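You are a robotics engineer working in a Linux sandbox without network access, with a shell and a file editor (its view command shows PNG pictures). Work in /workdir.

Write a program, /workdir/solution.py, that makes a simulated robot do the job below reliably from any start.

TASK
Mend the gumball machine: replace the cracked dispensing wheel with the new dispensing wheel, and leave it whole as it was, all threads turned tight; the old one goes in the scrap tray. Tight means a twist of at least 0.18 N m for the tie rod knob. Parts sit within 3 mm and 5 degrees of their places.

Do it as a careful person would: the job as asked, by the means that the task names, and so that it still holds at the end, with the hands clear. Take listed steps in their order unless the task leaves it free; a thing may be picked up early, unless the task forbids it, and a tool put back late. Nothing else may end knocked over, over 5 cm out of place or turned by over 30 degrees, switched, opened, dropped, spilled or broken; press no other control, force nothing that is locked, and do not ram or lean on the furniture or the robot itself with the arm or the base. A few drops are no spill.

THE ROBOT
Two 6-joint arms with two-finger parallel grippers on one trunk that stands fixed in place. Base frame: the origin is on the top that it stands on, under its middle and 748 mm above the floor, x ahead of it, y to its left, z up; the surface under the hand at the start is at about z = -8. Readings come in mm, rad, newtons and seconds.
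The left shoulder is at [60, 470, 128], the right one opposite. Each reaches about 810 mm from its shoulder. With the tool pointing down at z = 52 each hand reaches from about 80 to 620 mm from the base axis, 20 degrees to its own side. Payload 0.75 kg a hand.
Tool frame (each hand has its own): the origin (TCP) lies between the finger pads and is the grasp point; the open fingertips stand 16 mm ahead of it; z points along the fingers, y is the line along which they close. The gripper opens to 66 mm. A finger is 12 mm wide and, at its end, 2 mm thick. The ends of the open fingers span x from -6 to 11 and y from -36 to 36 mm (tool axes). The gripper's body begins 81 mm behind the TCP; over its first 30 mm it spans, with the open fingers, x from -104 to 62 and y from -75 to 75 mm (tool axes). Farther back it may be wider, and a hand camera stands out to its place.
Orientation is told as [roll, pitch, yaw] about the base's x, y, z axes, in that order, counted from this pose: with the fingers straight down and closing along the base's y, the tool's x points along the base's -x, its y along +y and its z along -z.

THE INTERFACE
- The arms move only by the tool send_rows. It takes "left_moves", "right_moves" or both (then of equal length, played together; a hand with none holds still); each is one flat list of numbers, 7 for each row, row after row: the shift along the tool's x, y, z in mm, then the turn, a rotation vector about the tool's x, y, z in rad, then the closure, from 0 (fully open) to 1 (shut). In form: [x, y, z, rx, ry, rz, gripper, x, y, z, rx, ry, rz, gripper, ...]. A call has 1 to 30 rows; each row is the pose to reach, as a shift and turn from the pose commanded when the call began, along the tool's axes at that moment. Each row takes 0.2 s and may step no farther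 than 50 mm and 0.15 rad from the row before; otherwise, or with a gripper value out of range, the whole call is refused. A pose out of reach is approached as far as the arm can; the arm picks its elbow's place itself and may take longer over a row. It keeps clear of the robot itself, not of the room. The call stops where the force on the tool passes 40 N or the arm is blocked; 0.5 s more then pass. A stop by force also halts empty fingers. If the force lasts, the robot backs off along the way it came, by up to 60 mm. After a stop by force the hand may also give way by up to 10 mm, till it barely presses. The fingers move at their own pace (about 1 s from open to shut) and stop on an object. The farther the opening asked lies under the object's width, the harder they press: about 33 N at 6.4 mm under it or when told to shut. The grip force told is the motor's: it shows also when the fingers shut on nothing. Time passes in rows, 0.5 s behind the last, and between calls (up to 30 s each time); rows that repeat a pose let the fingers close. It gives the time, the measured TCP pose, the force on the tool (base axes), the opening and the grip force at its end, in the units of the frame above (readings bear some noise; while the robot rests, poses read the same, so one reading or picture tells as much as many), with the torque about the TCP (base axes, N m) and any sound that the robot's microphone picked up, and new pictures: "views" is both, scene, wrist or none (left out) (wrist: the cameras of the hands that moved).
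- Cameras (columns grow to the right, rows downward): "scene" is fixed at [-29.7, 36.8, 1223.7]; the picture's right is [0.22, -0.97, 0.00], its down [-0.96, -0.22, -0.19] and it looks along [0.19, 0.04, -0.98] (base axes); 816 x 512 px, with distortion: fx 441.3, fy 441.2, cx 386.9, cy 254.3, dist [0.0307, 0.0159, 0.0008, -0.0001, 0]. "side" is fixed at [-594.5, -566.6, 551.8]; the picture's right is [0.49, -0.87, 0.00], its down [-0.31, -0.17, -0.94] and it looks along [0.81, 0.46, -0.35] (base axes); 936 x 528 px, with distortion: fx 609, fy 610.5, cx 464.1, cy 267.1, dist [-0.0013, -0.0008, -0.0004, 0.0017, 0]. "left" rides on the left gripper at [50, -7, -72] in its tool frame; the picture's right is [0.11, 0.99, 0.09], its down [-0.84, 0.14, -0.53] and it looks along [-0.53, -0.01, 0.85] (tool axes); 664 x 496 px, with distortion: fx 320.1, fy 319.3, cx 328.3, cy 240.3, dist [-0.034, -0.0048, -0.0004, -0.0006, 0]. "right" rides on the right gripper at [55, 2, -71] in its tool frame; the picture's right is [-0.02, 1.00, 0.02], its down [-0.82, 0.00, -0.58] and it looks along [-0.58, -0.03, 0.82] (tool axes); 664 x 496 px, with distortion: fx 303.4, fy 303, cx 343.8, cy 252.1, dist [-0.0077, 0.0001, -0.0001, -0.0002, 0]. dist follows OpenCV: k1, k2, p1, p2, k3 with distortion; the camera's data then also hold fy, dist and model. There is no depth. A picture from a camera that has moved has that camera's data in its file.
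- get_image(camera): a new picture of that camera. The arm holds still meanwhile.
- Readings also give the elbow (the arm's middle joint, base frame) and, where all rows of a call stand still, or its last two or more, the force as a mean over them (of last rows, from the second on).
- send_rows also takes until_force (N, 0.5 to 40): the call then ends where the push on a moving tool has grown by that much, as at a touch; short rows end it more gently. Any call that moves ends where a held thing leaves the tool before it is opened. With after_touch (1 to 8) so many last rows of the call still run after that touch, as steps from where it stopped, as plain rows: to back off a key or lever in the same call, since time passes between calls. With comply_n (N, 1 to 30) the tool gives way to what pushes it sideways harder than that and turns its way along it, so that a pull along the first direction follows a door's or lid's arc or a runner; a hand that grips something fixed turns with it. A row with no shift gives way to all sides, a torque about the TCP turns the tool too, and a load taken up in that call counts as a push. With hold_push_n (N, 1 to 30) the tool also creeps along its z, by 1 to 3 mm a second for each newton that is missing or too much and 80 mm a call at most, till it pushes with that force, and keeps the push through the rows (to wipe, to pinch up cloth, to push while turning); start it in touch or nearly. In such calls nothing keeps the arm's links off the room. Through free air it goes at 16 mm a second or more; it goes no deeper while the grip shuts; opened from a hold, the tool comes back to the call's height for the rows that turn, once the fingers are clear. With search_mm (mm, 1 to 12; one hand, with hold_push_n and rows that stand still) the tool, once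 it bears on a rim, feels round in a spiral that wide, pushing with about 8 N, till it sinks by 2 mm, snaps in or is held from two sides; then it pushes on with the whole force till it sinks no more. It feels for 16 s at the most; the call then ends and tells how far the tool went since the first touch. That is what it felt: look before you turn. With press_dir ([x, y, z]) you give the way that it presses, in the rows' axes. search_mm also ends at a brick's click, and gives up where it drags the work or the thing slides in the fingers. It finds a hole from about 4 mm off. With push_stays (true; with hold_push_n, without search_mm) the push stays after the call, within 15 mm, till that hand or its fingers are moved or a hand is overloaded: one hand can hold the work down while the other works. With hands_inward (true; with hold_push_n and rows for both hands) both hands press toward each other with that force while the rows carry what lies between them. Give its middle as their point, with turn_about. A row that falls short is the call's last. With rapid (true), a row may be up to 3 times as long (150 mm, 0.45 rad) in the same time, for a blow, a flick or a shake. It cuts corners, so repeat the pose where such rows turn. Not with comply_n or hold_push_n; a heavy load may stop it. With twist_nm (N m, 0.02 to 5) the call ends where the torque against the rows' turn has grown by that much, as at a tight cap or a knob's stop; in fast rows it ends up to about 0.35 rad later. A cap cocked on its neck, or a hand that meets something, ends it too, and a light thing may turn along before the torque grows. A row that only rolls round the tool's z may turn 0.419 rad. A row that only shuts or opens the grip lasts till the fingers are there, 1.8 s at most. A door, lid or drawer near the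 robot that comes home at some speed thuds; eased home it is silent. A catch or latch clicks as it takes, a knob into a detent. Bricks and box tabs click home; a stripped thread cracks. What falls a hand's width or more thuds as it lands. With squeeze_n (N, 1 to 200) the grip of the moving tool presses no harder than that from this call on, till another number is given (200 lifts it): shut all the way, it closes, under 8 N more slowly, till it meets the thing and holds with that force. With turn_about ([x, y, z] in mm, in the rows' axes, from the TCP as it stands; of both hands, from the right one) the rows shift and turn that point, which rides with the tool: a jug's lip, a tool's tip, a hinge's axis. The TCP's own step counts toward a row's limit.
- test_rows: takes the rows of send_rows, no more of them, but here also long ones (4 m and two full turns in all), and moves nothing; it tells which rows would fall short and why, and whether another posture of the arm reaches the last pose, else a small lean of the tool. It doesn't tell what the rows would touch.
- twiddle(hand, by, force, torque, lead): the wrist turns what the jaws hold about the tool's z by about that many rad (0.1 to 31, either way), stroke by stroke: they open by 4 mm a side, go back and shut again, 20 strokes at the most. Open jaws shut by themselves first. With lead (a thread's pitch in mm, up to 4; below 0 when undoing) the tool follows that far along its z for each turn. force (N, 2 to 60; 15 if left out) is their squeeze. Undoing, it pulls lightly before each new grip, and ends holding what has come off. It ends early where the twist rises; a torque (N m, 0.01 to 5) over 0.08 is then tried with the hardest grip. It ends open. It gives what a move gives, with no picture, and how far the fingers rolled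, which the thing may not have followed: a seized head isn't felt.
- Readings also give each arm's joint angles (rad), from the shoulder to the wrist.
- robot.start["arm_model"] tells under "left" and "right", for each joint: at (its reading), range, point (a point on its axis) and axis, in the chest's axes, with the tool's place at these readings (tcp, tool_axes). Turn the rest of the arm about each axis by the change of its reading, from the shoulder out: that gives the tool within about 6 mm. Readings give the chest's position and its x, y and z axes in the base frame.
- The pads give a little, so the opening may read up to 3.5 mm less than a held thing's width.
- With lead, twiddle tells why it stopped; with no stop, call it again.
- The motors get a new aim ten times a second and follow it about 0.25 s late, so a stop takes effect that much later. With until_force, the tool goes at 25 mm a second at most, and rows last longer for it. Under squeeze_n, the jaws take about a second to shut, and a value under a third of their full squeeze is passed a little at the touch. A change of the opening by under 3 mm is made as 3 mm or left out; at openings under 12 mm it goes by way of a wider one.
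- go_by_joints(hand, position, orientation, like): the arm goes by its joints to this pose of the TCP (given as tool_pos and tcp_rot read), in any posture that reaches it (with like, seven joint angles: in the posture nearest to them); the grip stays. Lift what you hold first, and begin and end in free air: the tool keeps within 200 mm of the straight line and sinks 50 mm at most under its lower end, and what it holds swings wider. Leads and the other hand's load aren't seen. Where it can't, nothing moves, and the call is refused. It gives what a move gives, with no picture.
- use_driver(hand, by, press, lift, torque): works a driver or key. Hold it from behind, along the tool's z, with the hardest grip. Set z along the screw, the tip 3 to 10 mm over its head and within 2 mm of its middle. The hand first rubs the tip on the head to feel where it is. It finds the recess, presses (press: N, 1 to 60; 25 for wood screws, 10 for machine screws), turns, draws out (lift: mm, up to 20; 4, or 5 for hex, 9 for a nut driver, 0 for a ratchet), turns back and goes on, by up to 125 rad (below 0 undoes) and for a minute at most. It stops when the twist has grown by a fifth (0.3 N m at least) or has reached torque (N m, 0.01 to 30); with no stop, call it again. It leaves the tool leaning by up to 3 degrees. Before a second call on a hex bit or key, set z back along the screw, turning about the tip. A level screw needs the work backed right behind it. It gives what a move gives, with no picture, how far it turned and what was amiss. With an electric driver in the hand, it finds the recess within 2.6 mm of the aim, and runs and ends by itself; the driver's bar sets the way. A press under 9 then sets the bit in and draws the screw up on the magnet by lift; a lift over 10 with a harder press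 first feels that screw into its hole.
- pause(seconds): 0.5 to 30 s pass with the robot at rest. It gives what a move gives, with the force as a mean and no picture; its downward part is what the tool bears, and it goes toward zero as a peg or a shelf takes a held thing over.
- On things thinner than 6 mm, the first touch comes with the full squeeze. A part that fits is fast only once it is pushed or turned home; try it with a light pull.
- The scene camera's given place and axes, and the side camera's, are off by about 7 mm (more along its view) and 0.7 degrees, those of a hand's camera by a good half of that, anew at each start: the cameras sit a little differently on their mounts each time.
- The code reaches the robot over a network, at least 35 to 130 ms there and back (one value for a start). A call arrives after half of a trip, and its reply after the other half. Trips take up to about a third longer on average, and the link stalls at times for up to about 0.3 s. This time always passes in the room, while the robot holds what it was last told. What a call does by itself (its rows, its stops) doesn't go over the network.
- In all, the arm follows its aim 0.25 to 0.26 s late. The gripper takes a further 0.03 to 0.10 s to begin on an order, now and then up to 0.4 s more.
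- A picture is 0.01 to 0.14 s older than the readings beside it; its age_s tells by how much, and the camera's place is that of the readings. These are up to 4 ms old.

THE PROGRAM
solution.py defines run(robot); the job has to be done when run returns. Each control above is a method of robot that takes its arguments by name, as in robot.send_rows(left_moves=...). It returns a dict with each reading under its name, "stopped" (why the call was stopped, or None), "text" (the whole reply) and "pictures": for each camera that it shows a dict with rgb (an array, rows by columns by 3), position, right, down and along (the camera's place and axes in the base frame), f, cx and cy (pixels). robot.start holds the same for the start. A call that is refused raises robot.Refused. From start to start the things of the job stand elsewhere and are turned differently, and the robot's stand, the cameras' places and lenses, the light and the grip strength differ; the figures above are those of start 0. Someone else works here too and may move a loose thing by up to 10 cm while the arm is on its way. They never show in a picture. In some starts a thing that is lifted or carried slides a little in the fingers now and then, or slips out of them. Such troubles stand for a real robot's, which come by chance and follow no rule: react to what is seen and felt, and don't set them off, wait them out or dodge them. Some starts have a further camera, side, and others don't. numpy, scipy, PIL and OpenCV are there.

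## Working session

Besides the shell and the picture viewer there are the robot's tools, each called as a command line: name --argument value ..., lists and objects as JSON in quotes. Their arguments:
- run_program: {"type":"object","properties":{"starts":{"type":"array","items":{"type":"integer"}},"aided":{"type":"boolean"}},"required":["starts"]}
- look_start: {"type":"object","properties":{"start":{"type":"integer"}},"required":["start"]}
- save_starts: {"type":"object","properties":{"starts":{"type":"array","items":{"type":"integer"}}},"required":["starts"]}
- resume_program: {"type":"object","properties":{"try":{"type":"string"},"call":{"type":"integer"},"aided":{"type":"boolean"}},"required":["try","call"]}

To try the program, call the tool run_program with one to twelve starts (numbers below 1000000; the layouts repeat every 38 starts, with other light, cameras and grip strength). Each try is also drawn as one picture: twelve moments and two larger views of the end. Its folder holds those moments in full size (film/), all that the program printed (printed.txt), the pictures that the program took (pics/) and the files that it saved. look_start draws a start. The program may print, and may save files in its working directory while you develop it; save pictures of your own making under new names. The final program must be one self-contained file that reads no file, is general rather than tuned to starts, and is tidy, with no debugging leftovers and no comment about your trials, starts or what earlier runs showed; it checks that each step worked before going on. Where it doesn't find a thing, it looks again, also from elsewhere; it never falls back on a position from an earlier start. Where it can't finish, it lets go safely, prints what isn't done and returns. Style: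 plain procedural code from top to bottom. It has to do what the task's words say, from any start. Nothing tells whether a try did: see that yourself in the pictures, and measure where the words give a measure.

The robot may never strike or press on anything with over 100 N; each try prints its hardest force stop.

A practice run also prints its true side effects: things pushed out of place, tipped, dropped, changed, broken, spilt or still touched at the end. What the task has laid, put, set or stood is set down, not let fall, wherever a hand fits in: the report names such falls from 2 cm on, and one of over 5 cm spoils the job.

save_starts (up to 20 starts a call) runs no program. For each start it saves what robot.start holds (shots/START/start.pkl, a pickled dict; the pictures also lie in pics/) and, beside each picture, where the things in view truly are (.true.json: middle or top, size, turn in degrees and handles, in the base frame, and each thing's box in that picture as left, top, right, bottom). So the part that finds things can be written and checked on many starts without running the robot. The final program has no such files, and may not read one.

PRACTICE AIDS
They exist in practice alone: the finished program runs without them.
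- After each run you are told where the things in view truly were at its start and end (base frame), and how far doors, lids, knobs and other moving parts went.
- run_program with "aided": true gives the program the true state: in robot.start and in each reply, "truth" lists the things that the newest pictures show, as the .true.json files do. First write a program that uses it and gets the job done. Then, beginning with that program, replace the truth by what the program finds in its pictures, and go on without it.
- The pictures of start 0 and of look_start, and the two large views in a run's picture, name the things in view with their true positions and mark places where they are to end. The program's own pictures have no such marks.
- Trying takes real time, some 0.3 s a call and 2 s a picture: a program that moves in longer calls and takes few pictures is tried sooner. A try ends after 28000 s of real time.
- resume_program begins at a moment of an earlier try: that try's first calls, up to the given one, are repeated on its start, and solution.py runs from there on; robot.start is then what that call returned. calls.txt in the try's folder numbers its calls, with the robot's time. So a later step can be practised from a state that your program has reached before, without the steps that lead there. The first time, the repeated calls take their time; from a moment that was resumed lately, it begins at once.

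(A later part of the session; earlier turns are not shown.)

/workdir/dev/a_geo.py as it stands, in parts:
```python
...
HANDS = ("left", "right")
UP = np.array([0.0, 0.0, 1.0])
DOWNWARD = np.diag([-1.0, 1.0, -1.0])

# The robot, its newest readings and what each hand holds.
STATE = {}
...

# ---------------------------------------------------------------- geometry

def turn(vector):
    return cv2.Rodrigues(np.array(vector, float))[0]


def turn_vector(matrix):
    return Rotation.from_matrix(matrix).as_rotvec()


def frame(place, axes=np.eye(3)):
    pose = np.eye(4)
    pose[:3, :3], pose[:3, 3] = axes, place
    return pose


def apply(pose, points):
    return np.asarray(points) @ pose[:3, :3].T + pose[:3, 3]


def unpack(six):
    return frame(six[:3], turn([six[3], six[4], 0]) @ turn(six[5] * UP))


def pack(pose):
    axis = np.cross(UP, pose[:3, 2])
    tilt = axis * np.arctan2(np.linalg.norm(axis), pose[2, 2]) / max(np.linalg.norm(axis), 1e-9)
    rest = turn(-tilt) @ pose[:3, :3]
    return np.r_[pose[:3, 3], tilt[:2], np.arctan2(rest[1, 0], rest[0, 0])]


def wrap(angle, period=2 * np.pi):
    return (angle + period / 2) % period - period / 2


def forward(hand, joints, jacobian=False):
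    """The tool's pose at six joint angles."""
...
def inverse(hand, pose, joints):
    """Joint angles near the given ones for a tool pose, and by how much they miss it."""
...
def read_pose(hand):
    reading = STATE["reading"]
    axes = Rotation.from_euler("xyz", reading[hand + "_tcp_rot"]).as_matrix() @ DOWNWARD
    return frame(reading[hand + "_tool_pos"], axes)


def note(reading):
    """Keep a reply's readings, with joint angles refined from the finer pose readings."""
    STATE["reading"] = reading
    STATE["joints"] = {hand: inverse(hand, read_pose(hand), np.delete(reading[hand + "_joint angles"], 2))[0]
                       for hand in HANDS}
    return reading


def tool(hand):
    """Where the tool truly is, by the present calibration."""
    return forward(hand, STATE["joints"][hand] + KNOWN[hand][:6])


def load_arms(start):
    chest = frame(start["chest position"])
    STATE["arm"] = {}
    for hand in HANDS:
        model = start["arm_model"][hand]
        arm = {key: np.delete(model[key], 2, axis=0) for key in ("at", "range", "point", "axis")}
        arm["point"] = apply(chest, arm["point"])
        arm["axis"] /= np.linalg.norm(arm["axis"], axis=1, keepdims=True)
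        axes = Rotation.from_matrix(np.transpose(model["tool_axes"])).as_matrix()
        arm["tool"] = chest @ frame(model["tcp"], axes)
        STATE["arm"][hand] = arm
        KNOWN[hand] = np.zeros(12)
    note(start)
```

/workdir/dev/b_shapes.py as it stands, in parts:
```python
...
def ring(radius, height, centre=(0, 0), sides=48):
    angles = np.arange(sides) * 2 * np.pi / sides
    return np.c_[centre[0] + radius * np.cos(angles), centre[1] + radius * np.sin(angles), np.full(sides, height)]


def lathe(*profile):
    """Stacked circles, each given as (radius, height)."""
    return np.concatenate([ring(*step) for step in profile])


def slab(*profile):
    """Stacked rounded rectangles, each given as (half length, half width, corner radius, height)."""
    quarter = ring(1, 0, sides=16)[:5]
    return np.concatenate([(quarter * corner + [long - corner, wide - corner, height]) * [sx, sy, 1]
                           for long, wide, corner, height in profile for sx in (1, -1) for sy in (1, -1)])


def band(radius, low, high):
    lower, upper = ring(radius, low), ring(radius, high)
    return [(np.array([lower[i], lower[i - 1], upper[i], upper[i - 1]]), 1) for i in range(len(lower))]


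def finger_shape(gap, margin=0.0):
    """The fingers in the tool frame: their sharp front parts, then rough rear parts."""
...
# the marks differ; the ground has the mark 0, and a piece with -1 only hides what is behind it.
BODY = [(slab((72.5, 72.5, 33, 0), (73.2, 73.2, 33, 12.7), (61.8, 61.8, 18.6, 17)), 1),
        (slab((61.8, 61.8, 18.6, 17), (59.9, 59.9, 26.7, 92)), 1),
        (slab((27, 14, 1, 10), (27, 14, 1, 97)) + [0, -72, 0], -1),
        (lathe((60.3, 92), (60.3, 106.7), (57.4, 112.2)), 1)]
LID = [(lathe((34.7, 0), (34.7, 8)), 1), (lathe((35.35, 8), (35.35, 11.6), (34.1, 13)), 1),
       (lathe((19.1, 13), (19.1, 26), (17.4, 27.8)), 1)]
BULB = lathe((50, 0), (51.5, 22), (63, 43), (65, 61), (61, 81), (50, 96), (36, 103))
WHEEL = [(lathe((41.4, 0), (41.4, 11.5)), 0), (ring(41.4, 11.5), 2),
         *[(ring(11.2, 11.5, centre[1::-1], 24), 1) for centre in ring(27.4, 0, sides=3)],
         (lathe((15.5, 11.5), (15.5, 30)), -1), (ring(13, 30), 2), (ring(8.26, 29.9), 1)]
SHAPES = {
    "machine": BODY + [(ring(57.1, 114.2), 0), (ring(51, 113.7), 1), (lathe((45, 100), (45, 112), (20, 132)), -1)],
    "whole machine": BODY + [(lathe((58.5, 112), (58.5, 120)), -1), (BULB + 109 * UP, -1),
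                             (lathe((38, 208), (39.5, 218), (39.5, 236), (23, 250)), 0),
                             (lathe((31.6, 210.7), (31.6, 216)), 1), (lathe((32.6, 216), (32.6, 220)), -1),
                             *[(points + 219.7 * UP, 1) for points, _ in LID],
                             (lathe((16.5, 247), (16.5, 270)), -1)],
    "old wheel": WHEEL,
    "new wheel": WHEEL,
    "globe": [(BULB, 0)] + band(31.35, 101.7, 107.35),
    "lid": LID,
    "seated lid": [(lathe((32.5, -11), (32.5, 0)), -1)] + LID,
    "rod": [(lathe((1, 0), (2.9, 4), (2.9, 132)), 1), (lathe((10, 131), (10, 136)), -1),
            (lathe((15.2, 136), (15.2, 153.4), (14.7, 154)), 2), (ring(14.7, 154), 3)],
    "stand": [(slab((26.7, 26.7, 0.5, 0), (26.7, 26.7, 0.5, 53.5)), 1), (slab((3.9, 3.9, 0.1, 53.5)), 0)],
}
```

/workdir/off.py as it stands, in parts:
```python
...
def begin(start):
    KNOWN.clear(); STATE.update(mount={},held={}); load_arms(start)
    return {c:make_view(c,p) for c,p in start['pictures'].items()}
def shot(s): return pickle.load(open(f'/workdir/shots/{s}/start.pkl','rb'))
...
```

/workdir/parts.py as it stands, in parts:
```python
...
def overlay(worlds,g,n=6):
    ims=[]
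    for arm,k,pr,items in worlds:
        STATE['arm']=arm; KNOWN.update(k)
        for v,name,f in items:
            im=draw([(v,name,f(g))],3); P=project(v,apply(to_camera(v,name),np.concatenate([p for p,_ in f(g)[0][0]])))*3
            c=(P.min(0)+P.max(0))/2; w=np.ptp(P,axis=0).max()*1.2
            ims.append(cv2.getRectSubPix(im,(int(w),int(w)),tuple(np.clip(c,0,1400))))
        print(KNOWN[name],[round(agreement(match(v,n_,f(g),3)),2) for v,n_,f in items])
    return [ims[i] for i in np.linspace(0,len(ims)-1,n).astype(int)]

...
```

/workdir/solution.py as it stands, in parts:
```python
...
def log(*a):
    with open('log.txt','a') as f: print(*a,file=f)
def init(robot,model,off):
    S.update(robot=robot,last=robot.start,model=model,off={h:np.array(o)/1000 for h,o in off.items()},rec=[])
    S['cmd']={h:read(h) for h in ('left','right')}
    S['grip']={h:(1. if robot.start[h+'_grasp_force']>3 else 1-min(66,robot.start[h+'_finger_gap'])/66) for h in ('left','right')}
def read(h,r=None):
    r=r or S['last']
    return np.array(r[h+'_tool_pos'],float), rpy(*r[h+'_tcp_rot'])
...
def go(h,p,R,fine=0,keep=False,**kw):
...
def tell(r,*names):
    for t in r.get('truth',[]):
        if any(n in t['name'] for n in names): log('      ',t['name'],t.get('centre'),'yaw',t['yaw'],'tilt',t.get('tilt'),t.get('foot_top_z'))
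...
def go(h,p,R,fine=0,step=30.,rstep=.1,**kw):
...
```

View /workdir/pics/c.png

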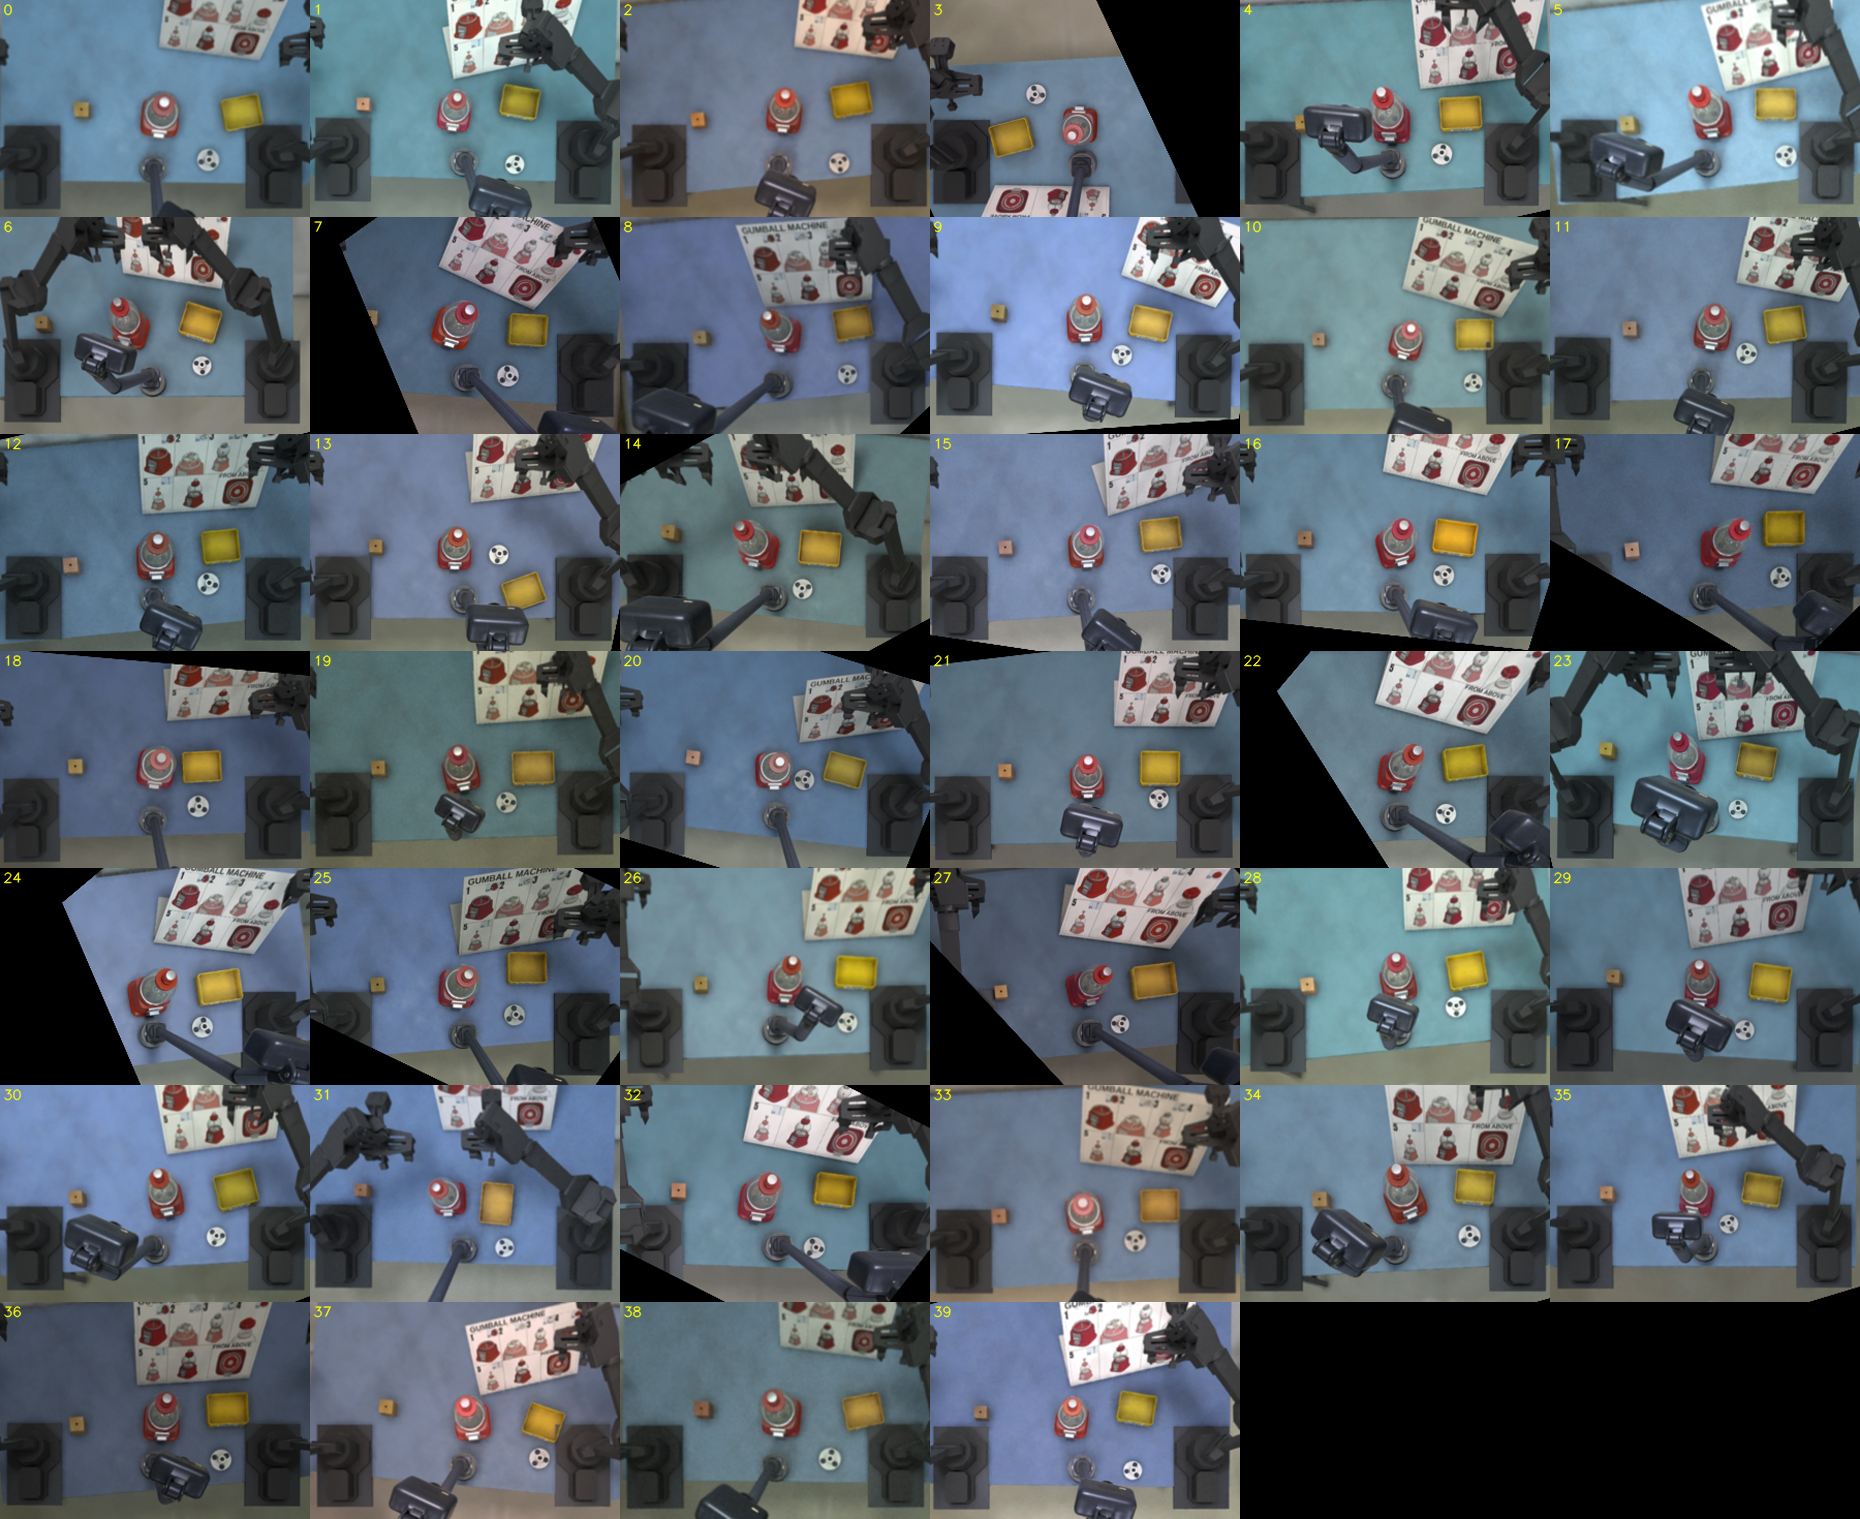

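```bash
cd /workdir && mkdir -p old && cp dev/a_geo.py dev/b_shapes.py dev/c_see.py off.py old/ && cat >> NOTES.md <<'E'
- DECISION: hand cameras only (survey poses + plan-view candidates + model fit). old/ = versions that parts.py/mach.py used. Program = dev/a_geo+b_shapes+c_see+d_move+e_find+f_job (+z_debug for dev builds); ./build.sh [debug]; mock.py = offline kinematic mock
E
python3 - <<'E'
p='/workdir/dev/a_geo.py'; s=open(p).read()
a=s.index('# The robot, its newest'); b=s.index('# ---------------------------------------------------------------- geometry')
s=s[:a]+'''# The robot, its newest readings, what the hands hold and which parts are stacked on the machine.
STATE = {}
# What is believed at present. Per hand: six joint offsets, then its camera's shift and turn.
# Per thing: its foot point, tilts about x and y, yaw, scale, and extra stretch along its x and z.
KNOWN = {}


class Stuck(Exception):
    """The job cannot go on."""


class Slipped(Exception):
    """The held part has left the fingers."""


'''+s[b:]
s=s.replace('''def apply(pose, points):''','''def shifted(pose, shift):
    return frame(pose[:3, 3] + shift, pose[:3, :3])


def level(heading):
    return np.array([np.cos(heading), np.sin(heading), 0.0])


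def apply(pose, points):''')
s=s.replace('''def load_arms(start):''','''def pose_of(name, moment=STATE):
    """Where a thing is, now or at the moment of a view; a held part rides with its hand."""
    pose = unpack(KNOWN[name])
    if name in moment["held"]:
        hand, undo_grasp = moment["held"][name]
        pose = tool(hand, moment) @ undo_grasp @ pose
    return pose


def load_arms(start):''').replace('''def tool(hand):
    """Where the tool truly is, by the present calibration."""
    return forward(hand, STATE["joints"][hand] + KNOWN[hand][:6])''','''def tool(hand, moment=STATE):
    """Where the tool truly is, by the present calibration."""
    return forward(hand, moment["joints"][hand] + KNOWN[hand][:6])''')
open(p,'w').write(s)

p='/workdir/dev/b_shapes.py'; s=open(p).read()
s=s[:s.index('BODY = ')]+'''BODY = [(slab((72.5, 72.5, 33, 0), (73.2, 73.2, 33, 12.7), (61.8, 61.8, 18.6, 17)), 1),
        (slab((61.8, 61.8, 18.6, 17), (59.9, 59.9, 26.7, 92)), 1),
        (lathe((60.3, 92), (60.3, 106.7), (57.4, 112.2)), 1)]
BULB = lathe((50, 0), (51.5, 22), (63, 43), (65, 61), (61, 81), (50, 96), (36, 103))
COVERED_BODY = BODY + [(lathe((58.5, 112), (58.5, 120)), -1), (BULB + 109 * UP, -1)]
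LID = [(lathe((34.7, 0), (34.7, 8)), 1), (lathe((35.35, 8), (35.35, 11.6), (34.1, 13)), 1),
       (lathe((19.1, 13), (19.1, 26), (17.4, 27.8)), 1)]
WHEEL = [(lathe((41.4, 0), (41.4, 11.5)), 0), (ring(41.4, 11.5), 2),
         *[(ring(11.2, 11.5, centre[1::-1], 24), 1) for centre in ring(27.4, 0, sides=3)],
         (lathe((15.5, 11.5), (15.5, 30)), -1), (ring(13, 30), 2), (ring(8.26, 29.9), 1)]
SHAPES = {
    "whole machine": COVERED_BODY + [(lathe((38, 208), (39.5, 218), (39.5, 236), (23, 250)), 0),
                                     (lathe((31.5, 210.5), (31.5, 216)), 1), (lathe((32.6, 216), (32.6, 220)), -1),
                                     *[(points + 219.7 * UP, 1) for points, _ in LID],
                                     (lathe((16.5, 247), (16.5, 270)), -1)],
    "machine": COVERED_BODY,
    "watched machine": COVERED_BODY,
    "open machine": BODY + [(ring(57.1, 114.2), 0), (ring(51, 113.7), 1),
                            (lathe((45, 100), (45, 112), (20, 132)), -1)],
    "old wheel": WHEEL,
    "new wheel": WHEEL,
    "globe": [(BULB, 0)] + band(31.35, 101.7, 107.35),
    "lid": LID,
    "seated lid": [(lathe((32.5, -11), (32.5, 0)), -1)] + LID,
    "rod": [(lathe((1, 0), (2.9, 4), (2.9, 132)), 1), (lathe((10, 131), (10, 136)), -1),
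            (lathe((15.2, 136), (15.2, 153.4), (14.7, 154)), 2), (ring(14.7, 154), 3)],
    "stand": [(slab((26.7, 26.7, 0.5, 0), (26.7, 26.7, 0.5, 53.5)), 1), (slab((26.7, 26.7, 0.5, 53.5)), 2),
              (slab((3.9, 3.9, 0.1, 53.5)), 0)],
    "tray": [(slab((72, 58, 8, 0), (74, 60, 8, 35)), 1)],
}


def shape_of(name, view):
    if name == "fingers":
        return finger_shape(view["gap"])
    if name == "machine" and "globe" not in view["stack"]:
        return SHAPES["open machine"]
    return SHAPES["seated lid" if name == "lid" and name in view["stack"] else name]
'''
open(p,'w').write(s)
E
cat > dev/c_see.py <<'E'


# ---------------------------------------------------------------- fitting shapes to pictures

def redness(rgb):
    red, green = rgb[..., :1], rgb[..., 1:2]
    return np.clip((red - green) / (red + green + 15) / 0.35, 0, 1)


def warmth(rgb):
    red, blue = rgb[..., :1], rgb[..., 2:]
    return (red - blue) / (red + blue + 15) / 0.25


def darkness(rgb):
    return -np.log(rgb.sum(-1, keepdims=True) + 30)


def contrast(rgb):
    """A tone of three channels, whose edges count whichever way they go."""
    return np.log(rgb + 10)


def tone_of(name):
    if name.endswith("machine") or name in ("lid", "globe"):
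        return redness
    return {"fingers": darkness, "tray": warmth}.get(name, contrast)


def make_view(hand, picture):
    """A hand camera's undistorted picture with the state that belongs to it."""
    lens = np.array([[picture["f"], 0, picture["cx"]],
                     [0, picture.get("fy", picture["f"]), picture["cy"]], [0, 0, 1]])
    rgb = np.ascontiguousarray(picture["rgb"], np.float32)
    maps = cv2.initUndistortRectifyMap(lens, np.array(picture.get("dist", np.zeros(5)), float), None, lens,
                                       rgb.shape[1::-1], cv2.CV_32FC1)
    axes = Rotation.from_matrix(np.transpose([picture["right"], picture["down"], picture["along"]])).as_matrix()
    STATE["mount"].setdefault(hand, np.linalg.inv(read_pose(hand)) @ frame(picture["position"], axes))
    return {"hand": hand, "lens": lens, "rgb": cv2.remap(rgb, *maps, cv2.INTER_LINEAR, None, cv2.BORDER_REPLICATE),
            "gap": STATE["reading"][hand + "_finger_gap"], "joints": STATE["joints"],
            "held": dict(STATE["held"]), "stack": list(STATE["stack"]), "slopes": {}}


def shoot(hand):
    return make_view(hand, STATE["robot"].get_image(camera=hand)["pictures"][hand])


def camera_pose(view):
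    fix, mount = KNOWN[view["hand"]], STATE["mount"][view["hand"]]
    return tool(view["hand"], view) @ frame(mount[:3, 3] + fix[6:9], turn(fix[9:]) @ mount[:3, :3])


def scaled_pose(name, moment=STATE):
    scale, long, tall = KNOWN[name][6:]
    return pose_of(name, moment) @ np.diag([scale * long, scale, scale * tall, 1])


def to_camera(view, name):
    """From the coordinates of a thing's shape to the camera's."""
    pose = tool(view["hand"], view) if name == "fingers" else scaled_pose(name, view)
    return np.linalg.inv(camera_pose(view)) @ pose


def project(view, points):
    flat = points[..., :2] / np.maximum(points[..., 2:], 3.0)
    return flat * view["lens"].diagonal()[:2] + view["lens"][:2, 2]


def sample(image, pixels, how=cv2.INTER_LINEAR, border=cv2.BORDER_REPLICATE):
    return cv2.remap(image, pixels.astype(np.float32), None, how, borderMode=border)


def outline(view, name, spacing=4.0):
    """The points of a thing's visible edges, and the picture directions in which the mark falls there."""
    height, width = view["rgb"].shape[:2]
    pieces, pose = shape_of(name, view), to_camera(view, name)
    layers = [(apply(pose, points), mark) for points, mark in pieces]
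    above = view["stack"][view["stack"].index(name):] if name in view["stack"] else []
    for cover in {*above, *view["held"], "fingers"} - {name}:
        shape, pose = finger_shape(view["gap"], 1.5) if cover == "fingers" else SHAPES[cover], to_camera(view, cover)
        layers += [(apply(pose, points), -1) for points, _ in shape]
    owner, hulls = np.zeros((height, width), np.uint8), []
    for index, (points, _) in enumerate(layers):
        pixels = np.clip(project(view, points), -4000, 4000)
        hull = cv2.convexHull(pixels.astype(np.float32), returnPoints=False)[:, 0]
        cv2.fillConvexPoly(owner, np.round(pixels[hull] * 8).astype(np.int32), index + 1, shift=3)
        hulls.append((pixels, hull))
    marks = np.array([0] + [mark for _, mark in layers])
    spots, normals = [], []
    for index, ((points, mark), (pixels, hull)) in enumerate(zip(pieces, hulls)):
        after = np.roll(hull, -1)
        side = pixels[after] - pixels[hull]
        length = np.linalg.norm(side, axis=1) + 1e-6
        along = np.arange(0, 0.999 * length.sum(), spacing)
        k = np.searchsorted(np.cumsum(length), along)
        share = (1 - (np.cumsum(length)[k] - along) / length[k])[:, None]
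        at = pixels[hull[k]] + share * side[k]
        out = side[k, ::-1] * [1, -1] / length[k, None]
        inside, outside, beyond = sample(owner, at + np.multiply.outer([-1.2, 1.8, 3.5], out), cv2.INTER_NEAREST)
        keep = (inside == index + 1) & (marks[outside] == marks[beyond]) & (marks[outside] != mark)
        keep &= (np.minimum(marks[outside], mark) >= 0) & (at > 8).all(1) & (at < [width - 9, height - 9]).all(1)
        depth = np.maximum(layers[index][0][:, 2:], 3.0)
        share = share * depth[hull[k]] / (share * depth[hull[k]] + (1 - share) * depth[after[k]])
        spots.append((points[hull[k]] * (1 - share) + points[after[k]] * share)[keep])
        normals.append((out * np.sign(mark - marks[outside])[:, None])[keep])
    return np.concatenate(spots), np.concatenate(normals)


def best_shift(view, tone, pixels, normals, span):
    """The shift in the picture that lays an outline best on the edges."""
    step = max(1.0, span / 14)
    if (tone, span) not in view["slopes"]:
        smooth = np.atleast_3d(cv2.GaussianBlur(tone(view["rgb"]), (0, 0), step))
        slopes = np.stack(np.gradient(smooth, axis=(1, 0)), -1) * np.float32(step)
        steepest = (slopes ** 2).sum(3).argmax(2)
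        slope = np.take_along_axis(slopes, steepest[..., None, None], 2)[:, :, 0]
        view["slopes"] = {(tone, span): slope / (np.linalg.norm(slope, axis=2, keepdims=True) + 0.05)}
    steps = np.arange(-span, span + 0.1, step)
    shifts = np.stack(np.meshgrid(steps, steps), -1).reshape(-1, 2)
    falls = -(sample(view["slopes"][tone, span], pixels + shifts[:, None]) * normals).sum(2)
    score = (np.abs(falls) if tone is contrast else falls).mean(1)
    return shifts[np.argmax(score * (1 - 0.1 * (shifts ** 2).sum(1) / span ** 2))]


def find_edges(view, tone, pixels, normals, reach):
    """Along each normal, where the tone falls most steeply, and whether that is a real edge."""
    steps = np.arange(-reach - 3, reach + 3.1, 0.5)
    line = pixels[:, None] + steps[:, None] * normals[:, None]
    across = (normals[:, ::-1] * [1, -1])[:, None]
    rgb = np.mean([sample(view["rgb"], line + k * across) for k in (-1.3, 0, 1.3)], axis=0)
    tones = tone(rgb)
    fall = (tones[:, :-6] - tones[:, 6:])[:, 3:-3]
    fall = np.linalg.norm(fall, axis=2) if tone is contrast else fall[..., 0]
    best = np.argmax(fall * (1 - 0.4 * (steps[6:-6] / reach) ** 2), axis=1)
    rows, near = np.arange(len(best))[:, None], best[:, None] + np.arange(2, 11)
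    change = rgb[rows, near - 1] - rgb[rows, near + 1]
    weight = np.maximum((change * change.sum(1, keepdims=True)).sum(2), 0) ** 2 + 1e-9
    offset = (weight * steps[near]).sum(1) / weight.sum(1)
    return pixels + offset[:, None] * normals, fall[rows[:, 0], best] > 0.1


def match(view, name, reach, span=0):
    """A sight: points of a thing's outline, paired with the edges that the picture shows near them."""
    spots, normals = outline(view, name)
    pairs = np.zeros((0, 7))
    if len(spots):
        pixels = project(view, apply(to_camera(view, name), spots))
        if span:
            pixels += best_shift(view, tone_of(name), pixels, normals, span)
        edges, good = find_edges(view, tone_of(name), pixels, normals, reach)
        pairs = np.c_[spots, normals, edges][good]
    return {"view": view, "name": name, "pairs": pairs, "count": len(spots)}


def misfit(sight):
    view, pairs = sight["view"], sight["pairs"]
    pixels = project(view, apply(to_camera(view, sight["name"]), pairs[:, :3]))
    return ((pixels - pairs[:, 5:]) * pairs[:, 3:5]).sum(1)


def agreement(sight):
    """The share of the expected outline that lies on edges."""
    return np.sum(np.abs(misfit(sight)) < 1.4) / max(sight["count"], 30)


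def adjust(sights, priors, tolerance):
    """Robust least squares on the beliefs named in priors, each given as (mean, spread)."""
    free = [(key, i) for key, (_, spread) in priors.items() for i in np.flatnonzero(spread)]
    mean, spread = (np.array([priors[key][k][i] for key, i in free], float) for k in (0, 1))
    for _ in range(3):
        normal = np.eye(len(free))
        pull = (np.array([KNOWN[key][i] for key, i in free]) - mean) / spread
        for sight in sights:
            view, name, error = sight["view"], sight["name"], misfit(sight)
            slopes = np.zeros((len(error), len(free) + 3))
            for column, (key, i) in enumerate(free):
                if key in (name, view["hand"]):
                    KNOWN[key][i] += 1e-3 * spread[column]
                    slopes[:, column] = (misfit(sight) - error) * 1e3
                    KNOWN[key][i] -= 1e-3 * spread[column]
            if name != "fingers":
                # The joints' play shifts each picture's camera a little on its own.
                points, normals = apply(to_camera(view, name), sight["pairs"][:, :3]), sight["pairs"][:, 3:5]
                for k, nudge in enumerate(0.5 * np.eye(3)):
                    slopes[:, k - 3] = ((project(view, points + nudge) - project(view, points)) * normals).sum(1)
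            weight = 1 / (1 + (error / tolerance) ** 2) ** 2 / np.clip(tolerance, 1.5, 3) ** 2
            full, side = slopes.T @ (slopes * weight[:, None]), slopes.T @ (error * weight)
            play = full[:-3, -3:] @ np.linalg.inv(full[-3:, -3:] + np.eye(3))
            normal += full[:-3, :-3] - play @ full[-3:, :-3]
            pull += side[:-3] - play @ side[-3:]
        for (key, i), step in zip(free, np.linalg.solve(normal, -pull) * spread):
            KNOWN[key][i] += step


def fit(targets, priors, span=0, reaches=(10, 6, 3, 3)):
    """Fit beliefs to (view, thing) targets from coarse to fine; returns the last sights."""
    for reach in reaches:
        sights = [match(view, name, reach, span) for view, name in targets]
        if span:
            adjust(sights, priors, 2 * span)
        adjust(sights, priors, reach / 2.5)
        span = 0
    return sights


def locate(name, views, spread, span=14, least=0.5, reaches=(8, 5, 3, 3)):
    """Refine a thing's pose near where it is believed. Returns the best sight, or None if it is not there."""
    before = KNOWN[name].copy()
    sight = max(fit([(view, name) for view in views], {name: (before, spread)}, span, reaches), key=agreement)
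    sight["agreement"], sight["pose"] = agreement(sight), KNOWN[name].copy()
    if sight["agreement"] >= least:
        return sight
    KNOWN[name] = before
    return None
E
cat > dev/d_move.py <<'E'


# ---------------------------------------------------------------- moving the arms

# Corners of the gripper's body, its two cameras and the wrist, then the fingertips, in the tool frame.
GRIPPER = np.array([[x, side * y, z] for side in (1, -1) for x, y, z in (
    (-104, 25, -81), (-65, 25, -81), (-25, 75, -81), (30, 75, -81), (0, 55, -45), (68, 20, -58), (40, 40, -130),
    (40, 40, -180), (30, 40, -230), (10, 35, 16))], float)
# Upright cylinders (x, y, radius, top) round the robot's own mast and the arms' bases.
FIXTURES = [(0, 0, 56, 75), (0, 0, 40, 135), (-20, 0, 36, 230), (-55, 0, 36, 330), (-90, 0, 36, 430),
            (60, 470, 85, 170), (60, -470, 85, 170)]
# Upright cylinders (radius, top) round each thing at scale 1.
BULK = {"machine": [(90, 100), (62, 132)], "globe": [(64, 90), (48, 104), (32, 121)], "lid": [(36, 28)],
        "rod": [(16, 154)], "old wheel": [(42, 32)], "new wheel": [(42, 32)], "stand": [(38, 54)], "tray": [(85, 36)]}


def other(hand):
    return HANDS[1 - HANDS.index(hand)]


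def shoulder(hand):
    return STATE["arm"][hand]["point"][1]


def polar(hand, place):
    """Bearing and level distance of a place from the shoulder."""
    x, y = place[:2] - shoulder(hand)[:2]
    return np.arctan2(y, x), np.hypot(x, y)


def hand_axes(heading, lean, roll=0.0):
    """The tool pointing down, then leaning toward a heading; its camera looks that way from behind."""
    return turn(heading * UP) @ turn([0, -lean, 0]) @ DOWNWARD @ turn(roll * UP)


def heading_of(pose):
    return np.arctan2(-pose[1, 0], -pose[0, 0])


def clearance(points):
    """How far the points stay from the robot's fixtures and from all known things that are not held."""
    posts = np.array(FIXTURES + [(*KNOWN[name][:2], radius * KNOWN[name][6], KNOWN[name][2] + top * KNOWN[name][6])
                                 for name in BULK if name in KNOWN and name not in STATE["held"]
                                 for radius, top in BULK[name]])
    aside = np.linalg.norm(points[:, None, :2] - posts[:, :2], axis=2) - posts[:, 2]
    return np.maximum(aside, points[:, 2:] - posts[:, 3]).min()


def ease(hand, pose):
    """Roughly by how many mm a pose keeps off the arm's limits and off obstacles, less a toll for twisting."""
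    bearing = polar(hand, pose[:3, 3])[0]
    twist = wrap(heading_of(pose) - bearing)
    wrist = pose[:3, 3] - 200 * pose[:3, 2] - shoulder(hand)
    room = min(30, 595 - np.linalg.norm(wrist), (np.hypot(*wrist[:2]) - 30) / 2, clearance(apply(pose, GRIPPER[GRIPPER[:, 2] < 0])))
    if abs(twist) > 1.9 or room < -30:
        return -100.0
    joints, miss = inverse(hand, pose, [bearing, 0, 1.6, 0, 1.2, -twist])
    limits = STATE["arm"][hand]["range"]
    angle = min((joints - limits[:, 0]).min(), (limits[:, 1] - joints).min(), joints[4] - 0.05, 1.5 - abs(joints[3]))
    return min(room, 120 * (angle - 0.05)) - 8 * abs(twist) - 10 * miss


def send(hand, rows, **options):
    """Send rows of shifts and turns with the present grip; notices when a held part is gone."""
    moves = [float(value) for row in rows for value in (*row, STATE["grip"][hand])]
    reply = note(STATE["robot"].send_rows(**{hand + "_moves": moves}, **options))
    for name, (holder, _) in list(STATE["held"].items()):
        if reply[holder + "_finger_gap"] < STATE["width"] - 6:
            let_go_of(name)
            raise Slipped(name)
    return reply


def let_go_of(name):
    KNOWN[name][:6] = pack(pose_of(name))
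    del STATE["held"][name]


def set_gap(hand, gap):
    STATE["grip"][hand] = max(0.0, 1 - gap / 66)
    return send(hand, np.zeros((1, 6)))[hand + "_finger_gap"]


def roll(hand, angle, advance=0.0, step=0.4, **options):
    count = int(abs(angle) / step) + 1
    return send(hand, np.outer(np.arange(1, count + 1) / count, [0, 0, advance, 0, 0, angle]), **options)


def move(hand, *poses, step=36.0):
    """Go straight from pose to pose. Each joint is led by its friction's dead band, so that it arrives."""
    path, start, joints = [], tool(hand), STATE["joints"][hand] + KNOWN[hand][:6]
    for pose in poses:
        shift, swing = pose[:3, 3] - start[:3, 3], turn_vector(pose[:3, :3] @ start[:3, :3].T)
        count = int(max(np.linalg.norm(shift) / step, np.linalg.norm(swing) / 0.1)) + 1
        for share in np.arange(1, count + 1) / count:
            between = frame(start[:3, 3] + share * shift, turn(share * swing) @ start[:3, :3])
            joints, miss = inverse(hand, between, joints)
            if miss > 5:
                raise Stuck("a place is out of the %s arm's reach" % hand)
            path.append(joints - KNOWN[hand][:6])
        start = pose
    dead_band = np.array([4.5, np.clip(polar(hand, start[:3, 3])[1] / 55, 3, 9), 8.5, 2.3, 2.5, 5]) / 1000
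    for first in range(0, len(path), 30):
        at, lead, rows = STATE["joints"][hand], STATE["lead"][hand], []
        undo = np.linalg.inv(forward(hand, at + lead))
        for joints in path[first:first + 30]:
            moving = np.abs(joints - at) > 0.0012
            lead, at = np.where(moving, np.sign(joints - at) * dead_band, lead), np.where(moving, joints, at)
            row = undo @ forward(hand, at + lead)
            rows.append([*row[:3, 3], *turn_vector(row[:3, :3])])
        STATE["lead"][hand] = np.zeros(6)
        if send(hand, rows)["stopped"]:
            return False
        STATE["lead"][hand] = np.clip(at + lead - STATE["joints"][hand], -dead_band, dead_band)
    return True


def settle(hand, pose, within=0.8, step=8.0, point=np.zeros(3)):
    """Repeat a move till a point that rides with the tool has truly arrived."""
    for _ in range(6):
        miss = apply(tool(hand), point) - apply(pose, point)
        if np.hypot(*miss[:2]) < within and abs(miss[2]) < 2.2:
            return
        move(hand, pose, step=step)


def arc(hand, start, goal, height, inward):
    """Poses on a swing round the shoulder, no lower than height and drawn inward halfway."""
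    (bearing, radius), (last_bearing, last_radius) = polar(hand, start[:3, 3]), polar(hand, goal[:3, 3])
    swing = last_bearing - bearing + wrap(heading_of(goal) - last_bearing) - wrap(heading_of(start) - bearing)
    rest = turn_vector((turn(swing * UP) @ start[:3, :3]).T @ goal[:3, :3])
    count = int(np.linalg.norm(goal[:2, 3] - start[:2, 3]) / 30 + abs(swing)) + 1
    poses = []
    for share in np.linspace(0, 1, count + 1):
        out = radius + share * (last_radius - radius) - inward * np.sin(share * np.pi)
        place = shoulder(hand) + out * level(bearing + share * (last_bearing - bearing))
        place[2] = max(height, start[2, 3] + share * (goal[2, 3] - start[2, 3]))
        poses.append(frame(place, turn(share * swing * UP) @ start[:3, :3] @ turn(share * rest)))
    return poses


def travel(hand, goal):
    """Go up as far as needed, across, and down to a pose, with the hand and its load clear of everything."""
    start = tool(hand)
    points = np.concatenate([GRIPPER] + [apply(np.linalg.inv(start) @ scaled_pose(name), SHAPES[name][0][0][::4])
                                         for name, (holder, _) in STATE["held"].items() if holder == hand])
    low, high = sorted([start[2, 3], goal[2, 3]])
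    routes = []
    for height in [*np.arange(low, high, 40), high, *np.arange(high + 20, max(high + 30, 300), 20)]:
        for inward in (0, 60):
            poses = arc(hand, start, goal, height, inward)
            room = clearance(np.concatenate([apply(pose, points) for pose in poses]))
            stretch = max(np.linalg.norm(apply(pose, -200 * UP) - shoulder(hand)) for pose in poses)
            routes.append((min(room, 25, 2 * (600 - stretch)) - 0.03 * (height + inward), poses))
    if not move(hand, *max(routes, key=lambda route: route[0])[1], goal):
        raise Stuck("the %s arm met something on its way" % hand)


def overlook(hand, bearing, radius=175.0):
    """Hold the hand high and near its shoulder, looking over the table."""
    place = shoulder(hand) * [1, 1, 0] + radius * level(bearing) + 330 * UP
    STATE["grip"][hand] = 0.0
    travel(hand, frame(place, hand_axes(bearing, 0.12)))


def rest(hand):
    overlook(hand, polar(hand, KNOWN["machine"])[0])


def lower(hand, goal, mouths):
    """Step down to a pose, slowly at the heights where a part may catch, till something bears it.

    Returns how far above the pose that was."""
    small = 1.2 + polar(hand, goal[:3, 3])[1] / 150
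    height, free, owed = tool(hand)[2, 3] - goal[2, 3], [], 0.0
    while height > -15 and owed < 5 * small:
        room = min(height - mouth - 5 for mouth in (*mouths, 0) if height > mouth - 8 or mouth == 0)
        step = small if owed else np.clip(room, small, 30)
        went = move(hand, shifted(goal, (height - step) * UP), step=4.0)
        sunk, force = height - (tool(hand)[2, 3] - goal[2, 3]), STATE["reading"][hand + "_ft_force"][2]
        height -= sunk
        load = force - min(free[-3:], default=2)
        owed = owed + min(step - sunk, small) if sunk < step / 2 else 0.0
        if not went or load > 12 or (owed and load > (4 if height < 2.5 else 9)):
            break
        if not owed:
            free.append(max(force, 0))
    if owed:
        send(hand, [[*(0.6 * owed * tool(hand)[2, :3]), 0, 0, 0]])
    return height
E
cat > dev/e_find.py <<'E'


# ---------------------------------------------------------------- finding things

CELL = 4.0
GRID = np.stack(np.meshgrid(np.arange(-200, 640, CELL), np.arange(-600, 600, CELL)), -1)
# Per thing: the height and radius at which it shows from above, the turn after which it looks the same,
# and how freely a fit may change its pose.
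LOOKS = {"whole machine": (50, 70, np.pi / 2, [40, 40, 15, 0.06, 0.06, 0.5, 0.05]),
         "watched machine": (50, 70, np.pi / 2, [20, 20, 1, 0, 0, 0.3]),
         "machine": (50, 70, np.pi / 2, [20, 20, 1, 0, 0, 0.3]),
         "old wheel": (12, 42, 2 * np.pi / 3, [20, 20, 1.5, 0, 0, 0.5]),
         "new wheel": (12, 42, 2 * np.pi / 3, [20, 20, 1.5, 0, 0, 0.5]),
         "globe": (104, 36, 0.1, [20, 20, 1.5]),
         "lid": (12, 36, 0.1, [20, 20, 1.5]),
         "stand": (35, 32, np.pi / 2, [20, 20, 0.5, 0, 0, 0.5, 0.1, 0, 0.08]),
         "tray": (25, 70, np.pi, [20, 20, 0.5, 0, 0, 0.5, 0.08, 0.08])}
# How far a hand's joint offsets and its camera's shift and turn are expected to be off.
ARM_SPREAD = [0.02, 0.01, 0.01, 0.04, 0.03, 0.05, 3.5, 3, 3.5, 0.004, 0.004, 0.004]


def plan_view(view, height):
    """The picture as seen from above on the grid at a height, black where it shows nothing."""
    points = apply(np.linalg.inv(camera_pose(view)), np.dstack([GRID, np.full(GRID.shape[:2], height)]))
    return sample(cv2.blur(view["rgb"], (3, 3)), project(view, points), border=cv2.BORDER_CONSTANT)


def unlike_table(plan):
    """From 0 to 1, how much warmer than the blue table top each cell is, and which cells are bright enough to tell."""
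    blue = plan[..., 2] - plan[..., 0]
    table = np.median(plan[blue >= np.percentile(blue[plan.sum(2) > 0], 80)], axis=0)
    warmer = (warmth(plan) - warmth(table))[..., 0] / max(-warmth(table)[0], 0.2)
    return np.clip(2 * warmer - 0.6, 0, 1), plan.max(2) > 0.5 * table.max()


def candidates(name, view):
    """The likeliest places for a thing: islands of its size that stand out from the table."""
    height, radius = np.array(LOOKS[name][:2]) * KNOWN[name][6]
    plan = plan_view(view, KNOWN[name][2] + height)
    marked = redness(plan)[..., 0] if tone_of(name) is redness else np.multiply(*unlike_table(plan))
    steps = np.arange(-25, 26) * CELL
    distance = np.hypot(*np.meshgrid(steps, steps))
    inner, outer = distance < radius, (distance > radius + 6) & (distance < radius + 28)
    score = cv2.filter2D(marked, -1, inner / inner.sum() - outer / outer.sum())
    for _ in range(4):
        place = GRID[np.unravel_index(score.argmax(), score.shape)]
        if score.max() > 0.03:
            yield place
        score[np.linalg.norm(GRID - place, axis=2) < 1.3 * radius] = 0


def recognize(name, view, places=None):
    """Try a thing at likely places in a picture, turned every way. Returns the best sight or None."""
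    before, sights = KNOWN[name], []
    period, spread = LOOKS[name][2:]
    for place in places or list(candidates(name, view)):
        for extra in np.arange(0, period, 0.4):
            KNOWN[name] = np.r_[place, before[2], 0, 0, before[5] + wrap(extra, period), before[6:]]
            sight = locate(name, [view], spread, 20, 0.6, (12, 8, 5, 3))
            if sight and np.abs(sight["pose"][6:] / before[6:] - 1).max() < 0.25:
                sights.append(sight)
    best = max(sights, key=lambda sight: sight["agreement"] - 0.02 * abs(sight["pose"][5] - before[5]), default=None)
    KNOWN[name] = best["pose"].copy() if best else before
    return best


def search(name, hands):
    """Sweep the table with the hands' cameras till a thing shows."""
    guess = KNOWN.pop(name)
    for radius in (175, 290):
        for hand in hands:
            for bearing in (1.3, 1.75, 0.85, 0.4):
                overlook(hand, -np.sign(shoulder(hand)[1]) * bearing, radius)
                KNOWN[name] = guess
                sight = recognize(name, shoot(hand))
                if sight:
                    return sight
                del KNOWN[name]
    raise Stuck("the %s is nowhere to be seen" % name)


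def search_table(name, hands, scale):
    yaw = KNOWN[name][5] if name in KNOWN else 0.0
    KNOWN[name] = np.array([0, 0, STATE["table"], 0, 0, yaw, scale, 1, 1])
    return search(name, hands)


def aim(hand, target, distance, twist, lean, spin=0.0):
    """The tool pose that shows a target at a distance, a little above the fingertips in the picture."""
    axes, mount = hand_axes(polar(hand, target)[0] + twist, lean, spin), STATE["mount"][hand]
    return frame(target - axes @ apply(mount, distance * np.array([0, -0.2, 0.98])), axes)


def calibrate():
    """Find the machine, and use it and the fingers as patterns to learn the joints' and cameras' errors."""
    name = "whole machine"
    priors = {hand: (np.zeros(12), ARM_SPREAD) for hand in HANDS}
    priors[name] = (np.array([0, 0, 0, 0, 0, 0, 0.93, 1, 1]), [1000, 1000, 10, 0, 0, 10, 0.06])
    KNOWN[name], sights = priors[name][0].copy(), []

    def learn(sight):
        sights.append(sight)
        KNOWN[name][3:5] = 0
        for tolerance in (200, 3):
            adjust(sights, priors, tolerance)

    for hand in HANDS:
        overlook(hand, -np.sign(shoulder(hand)[1]) * 1.3)
        sights += fit([(shoot(hand), "fingers")], {hand: priors[hand]}, 30, (20, 10, 5, 3))
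    for hand in HANDS:
        learn(search(name, [hand]))
    for hand in HANDS:
        KNOWN["machine"], seen = KNOWN[name].copy(), 0
        stack_up(["old wheel", "globe", "lid", "rod"])
        middle = apply(scaled_pose(name), 125 * UP)
        for angles in ((0, 0.3, 0), (0.5, 0.35, 0.6), (0.6, 0.75, 0), (0, 0.85, 0), (-0.6, 0.6, 0), (-0.5, 0.35, -0.6)):
            for distance in (260, 300, 225):
                pose = aim(hand, middle, distance, *np.multiply(angles, [-1, 1, -1] if hand == "right" else 1))
                if ease(hand, pose) > 0 and clearance(apply(pose, GRIPPER)) > 35:
                    travel(hand, pose)
                    sight = locate(name, [shoot(hand)], [15, 15, 10, 0.03, 0.03, 0.05, 0.02], 28)
                    if sight:
                        learn(sight)
                        seen += 1
                    break
        rest(hand)
        if seen < 2:
            raise Stuck("the %s hand cannot see the machine well enough" % hand)
    fit([(sight["view"], sight["name"]) for sight in sights], priors, 0, (4, 3))
    KNOWN["machine"], STATE["table"] = KNOWN[name].copy(), KNOWN[name][2]
    stack_up(STATE["stack"])


def sight_machine(hand):
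    """Look at the machine from near by with the working hand, and let the other one keep watch from afar."""
    rest(other(hand))
    watch_machine(other(hand), STATE["watcher"] == other(hand))
    covered = "globe" in STATE["stack"]
    for distance in (260, 300) if covered else (190, 260):
        travel(hand, aim(hand, apply(scaled_pose("machine"), 85 * UP), distance, 0, 0.6 if covered else 0.3))
        before = KNOWN["machine"].copy()
        if locate("machine", [shoot(hand)], LOOKS["machine"][3], 20):
            carry_stack(before)
            return
    raise Stuck("the machine is not where it was")


def watch_machine(hand, same_spot=True):
    """Follow the machine with a resting hand's camera. From a new spot, only a large shift counts."""
    name = "watched machine"
    if not same_spot:
        KNOWN[name] = KNOWN["machine"].copy()
    before, last, view = KNOWN["machine"].copy(), KNOWN[name].copy(), shoot(hand)
    if locate(name, [view], [20, 20, 0, 0, 0, 0.3], least=0.6) or recognize(name, view):
        shift = (KNOWN[name] - last) * [1, 1, 0, 0, 0, 1, 0, 0, 0]
        if same_spot or np.hypot(*shift[:2]) > 6:
            KNOWN["machine"] += shift
            carry_stack(before)
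    STATE["watcher"] = hand


def carry_stack(before):
    """Move the beliefs about the stacked parts along with the one about the machine."""
    change = pose_of("machine") @ np.linalg.inv(unpack(before))
    for name in STATE["stack"]:
        KNOWN[name][:6] = pack(change @ unpack(KNOWN[name]))


def inspect(hand, name, distance, twists):
    """Look closely at a thing on the table; if it has gone, search for it first."""
    for _ in range(3):
        views = []
        for twist in twists:
            travel(hand, aim(hand, KNOWN[name][:3] + LOOKS[name][0] * UP, distance, twist, 0))
            views.append(shoot(hand))
        if locate(name, views, LOOKS[name][3], 28, 0.6):
            return
        search_table(name, [hand], KNOWN[name][6])
    raise Stuck("the %s cannot be made out" % name)


def find_free_spot(hand, name):
    """A bare piece of table near the machine where the hand can set a part down."""
    spots = [np.r_[place, STATE["table"]] for place in GRID[::8, ::8].reshape(-1, 2)
             if 300 < polar(hand, place)[1] < 500]
    spots = [spot for spot in spots if clearance(spot[None] - 200 * UP) > 105]
    spots.sort(key=lambda spot: np.linalg.norm(spot - KNOWN["machine"][:3]) + 0.5 * polar(hand, spot)[1])
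    bare, looked = np.zeros(GRID.shape[:2], bool), []
    for spot in spots:
        bearing = polar(hand, spot)[0]
        pose = grasp_pose(name, frame(spot), bearing)
        if min(ease(hand, pose), ease(hand, backed(pose, 35, 35))) < 18:
            continue
        if all(abs(bearing - done) > 0.15 for done in looked):
            overlook(hand, bearing, 260)
            warm, bright = unlike_table(plan_view(shoot(hand), STATE["table"]))
            bare |= bright & (warm < 0.5)
            looked.append(bearing)
        if bare[np.linalg.norm(GRID - spot[:2], axis=2) < 95].mean() > 0.985:
            return spot
    raise Stuck("there is no free spot for the %s" % name)
E
cat > dev/f_job.py <<'E'


# ---------------------------------------------------------------- handling the parts

# Per part, in mm at scale 1: the ledge that the fingertips stay above, the width between them,
# and the tool's lean in rad.
GRASPS = {"old wheel": (12, 30, 0.3), "new wheel": (12, 30, 0.3), "globe": (103, 62, 0.45), "lid": (13, 37.5, 0.45),
          "rod": (133, 30, 0.8)}
# Per part: the height of its foot in the machine (the rod's before it is screwed in), and how far above
# that it enters each opening on its way.
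SEATS = {"old wheel": (93, [38, 13]), "new wheel": (93, [38, 13]), "globe": (108.5, [10]), "lid": (220.3, [8]),
         "rod": (124.5, [124, 10])}
# Where to try next when a part catches on a rim: along and across the hand's heading.
PECKS = [(0, 0), (0, 0), (1, 0), (-1, 0), (0, 1), (0, -1), (2, 0), (-2, 0), (1, 1), (-1, -1), (-1, 1), (1, -1)]


def seat_of(name):
    return apply(scaled_pose("machine"), SEATS[name][0] * UP)


def stack_up(names):
    STATE["stack"] = names
    for name in names:
        KNOWN[name] = np.r_[seat_of(name), KNOWN["machine"][3:]]


def grasp_pose(name, part, heading):
    ledge, _, lean = GRASPS[name]
    axes = hand_axes(heading, lean)
    return frame(apply(part, (ledge * KNOWN[name][6] + 10.5) * UP) - axes @ [4, 0, 10], axes)


def backed(pose, back, up):
    return shifted(pose, up * UP - back * level(heading_of(pose)))


def seat_yaws(name):
    """The yaws at which a part sits in the machine as it did before; any will do for the rod."""
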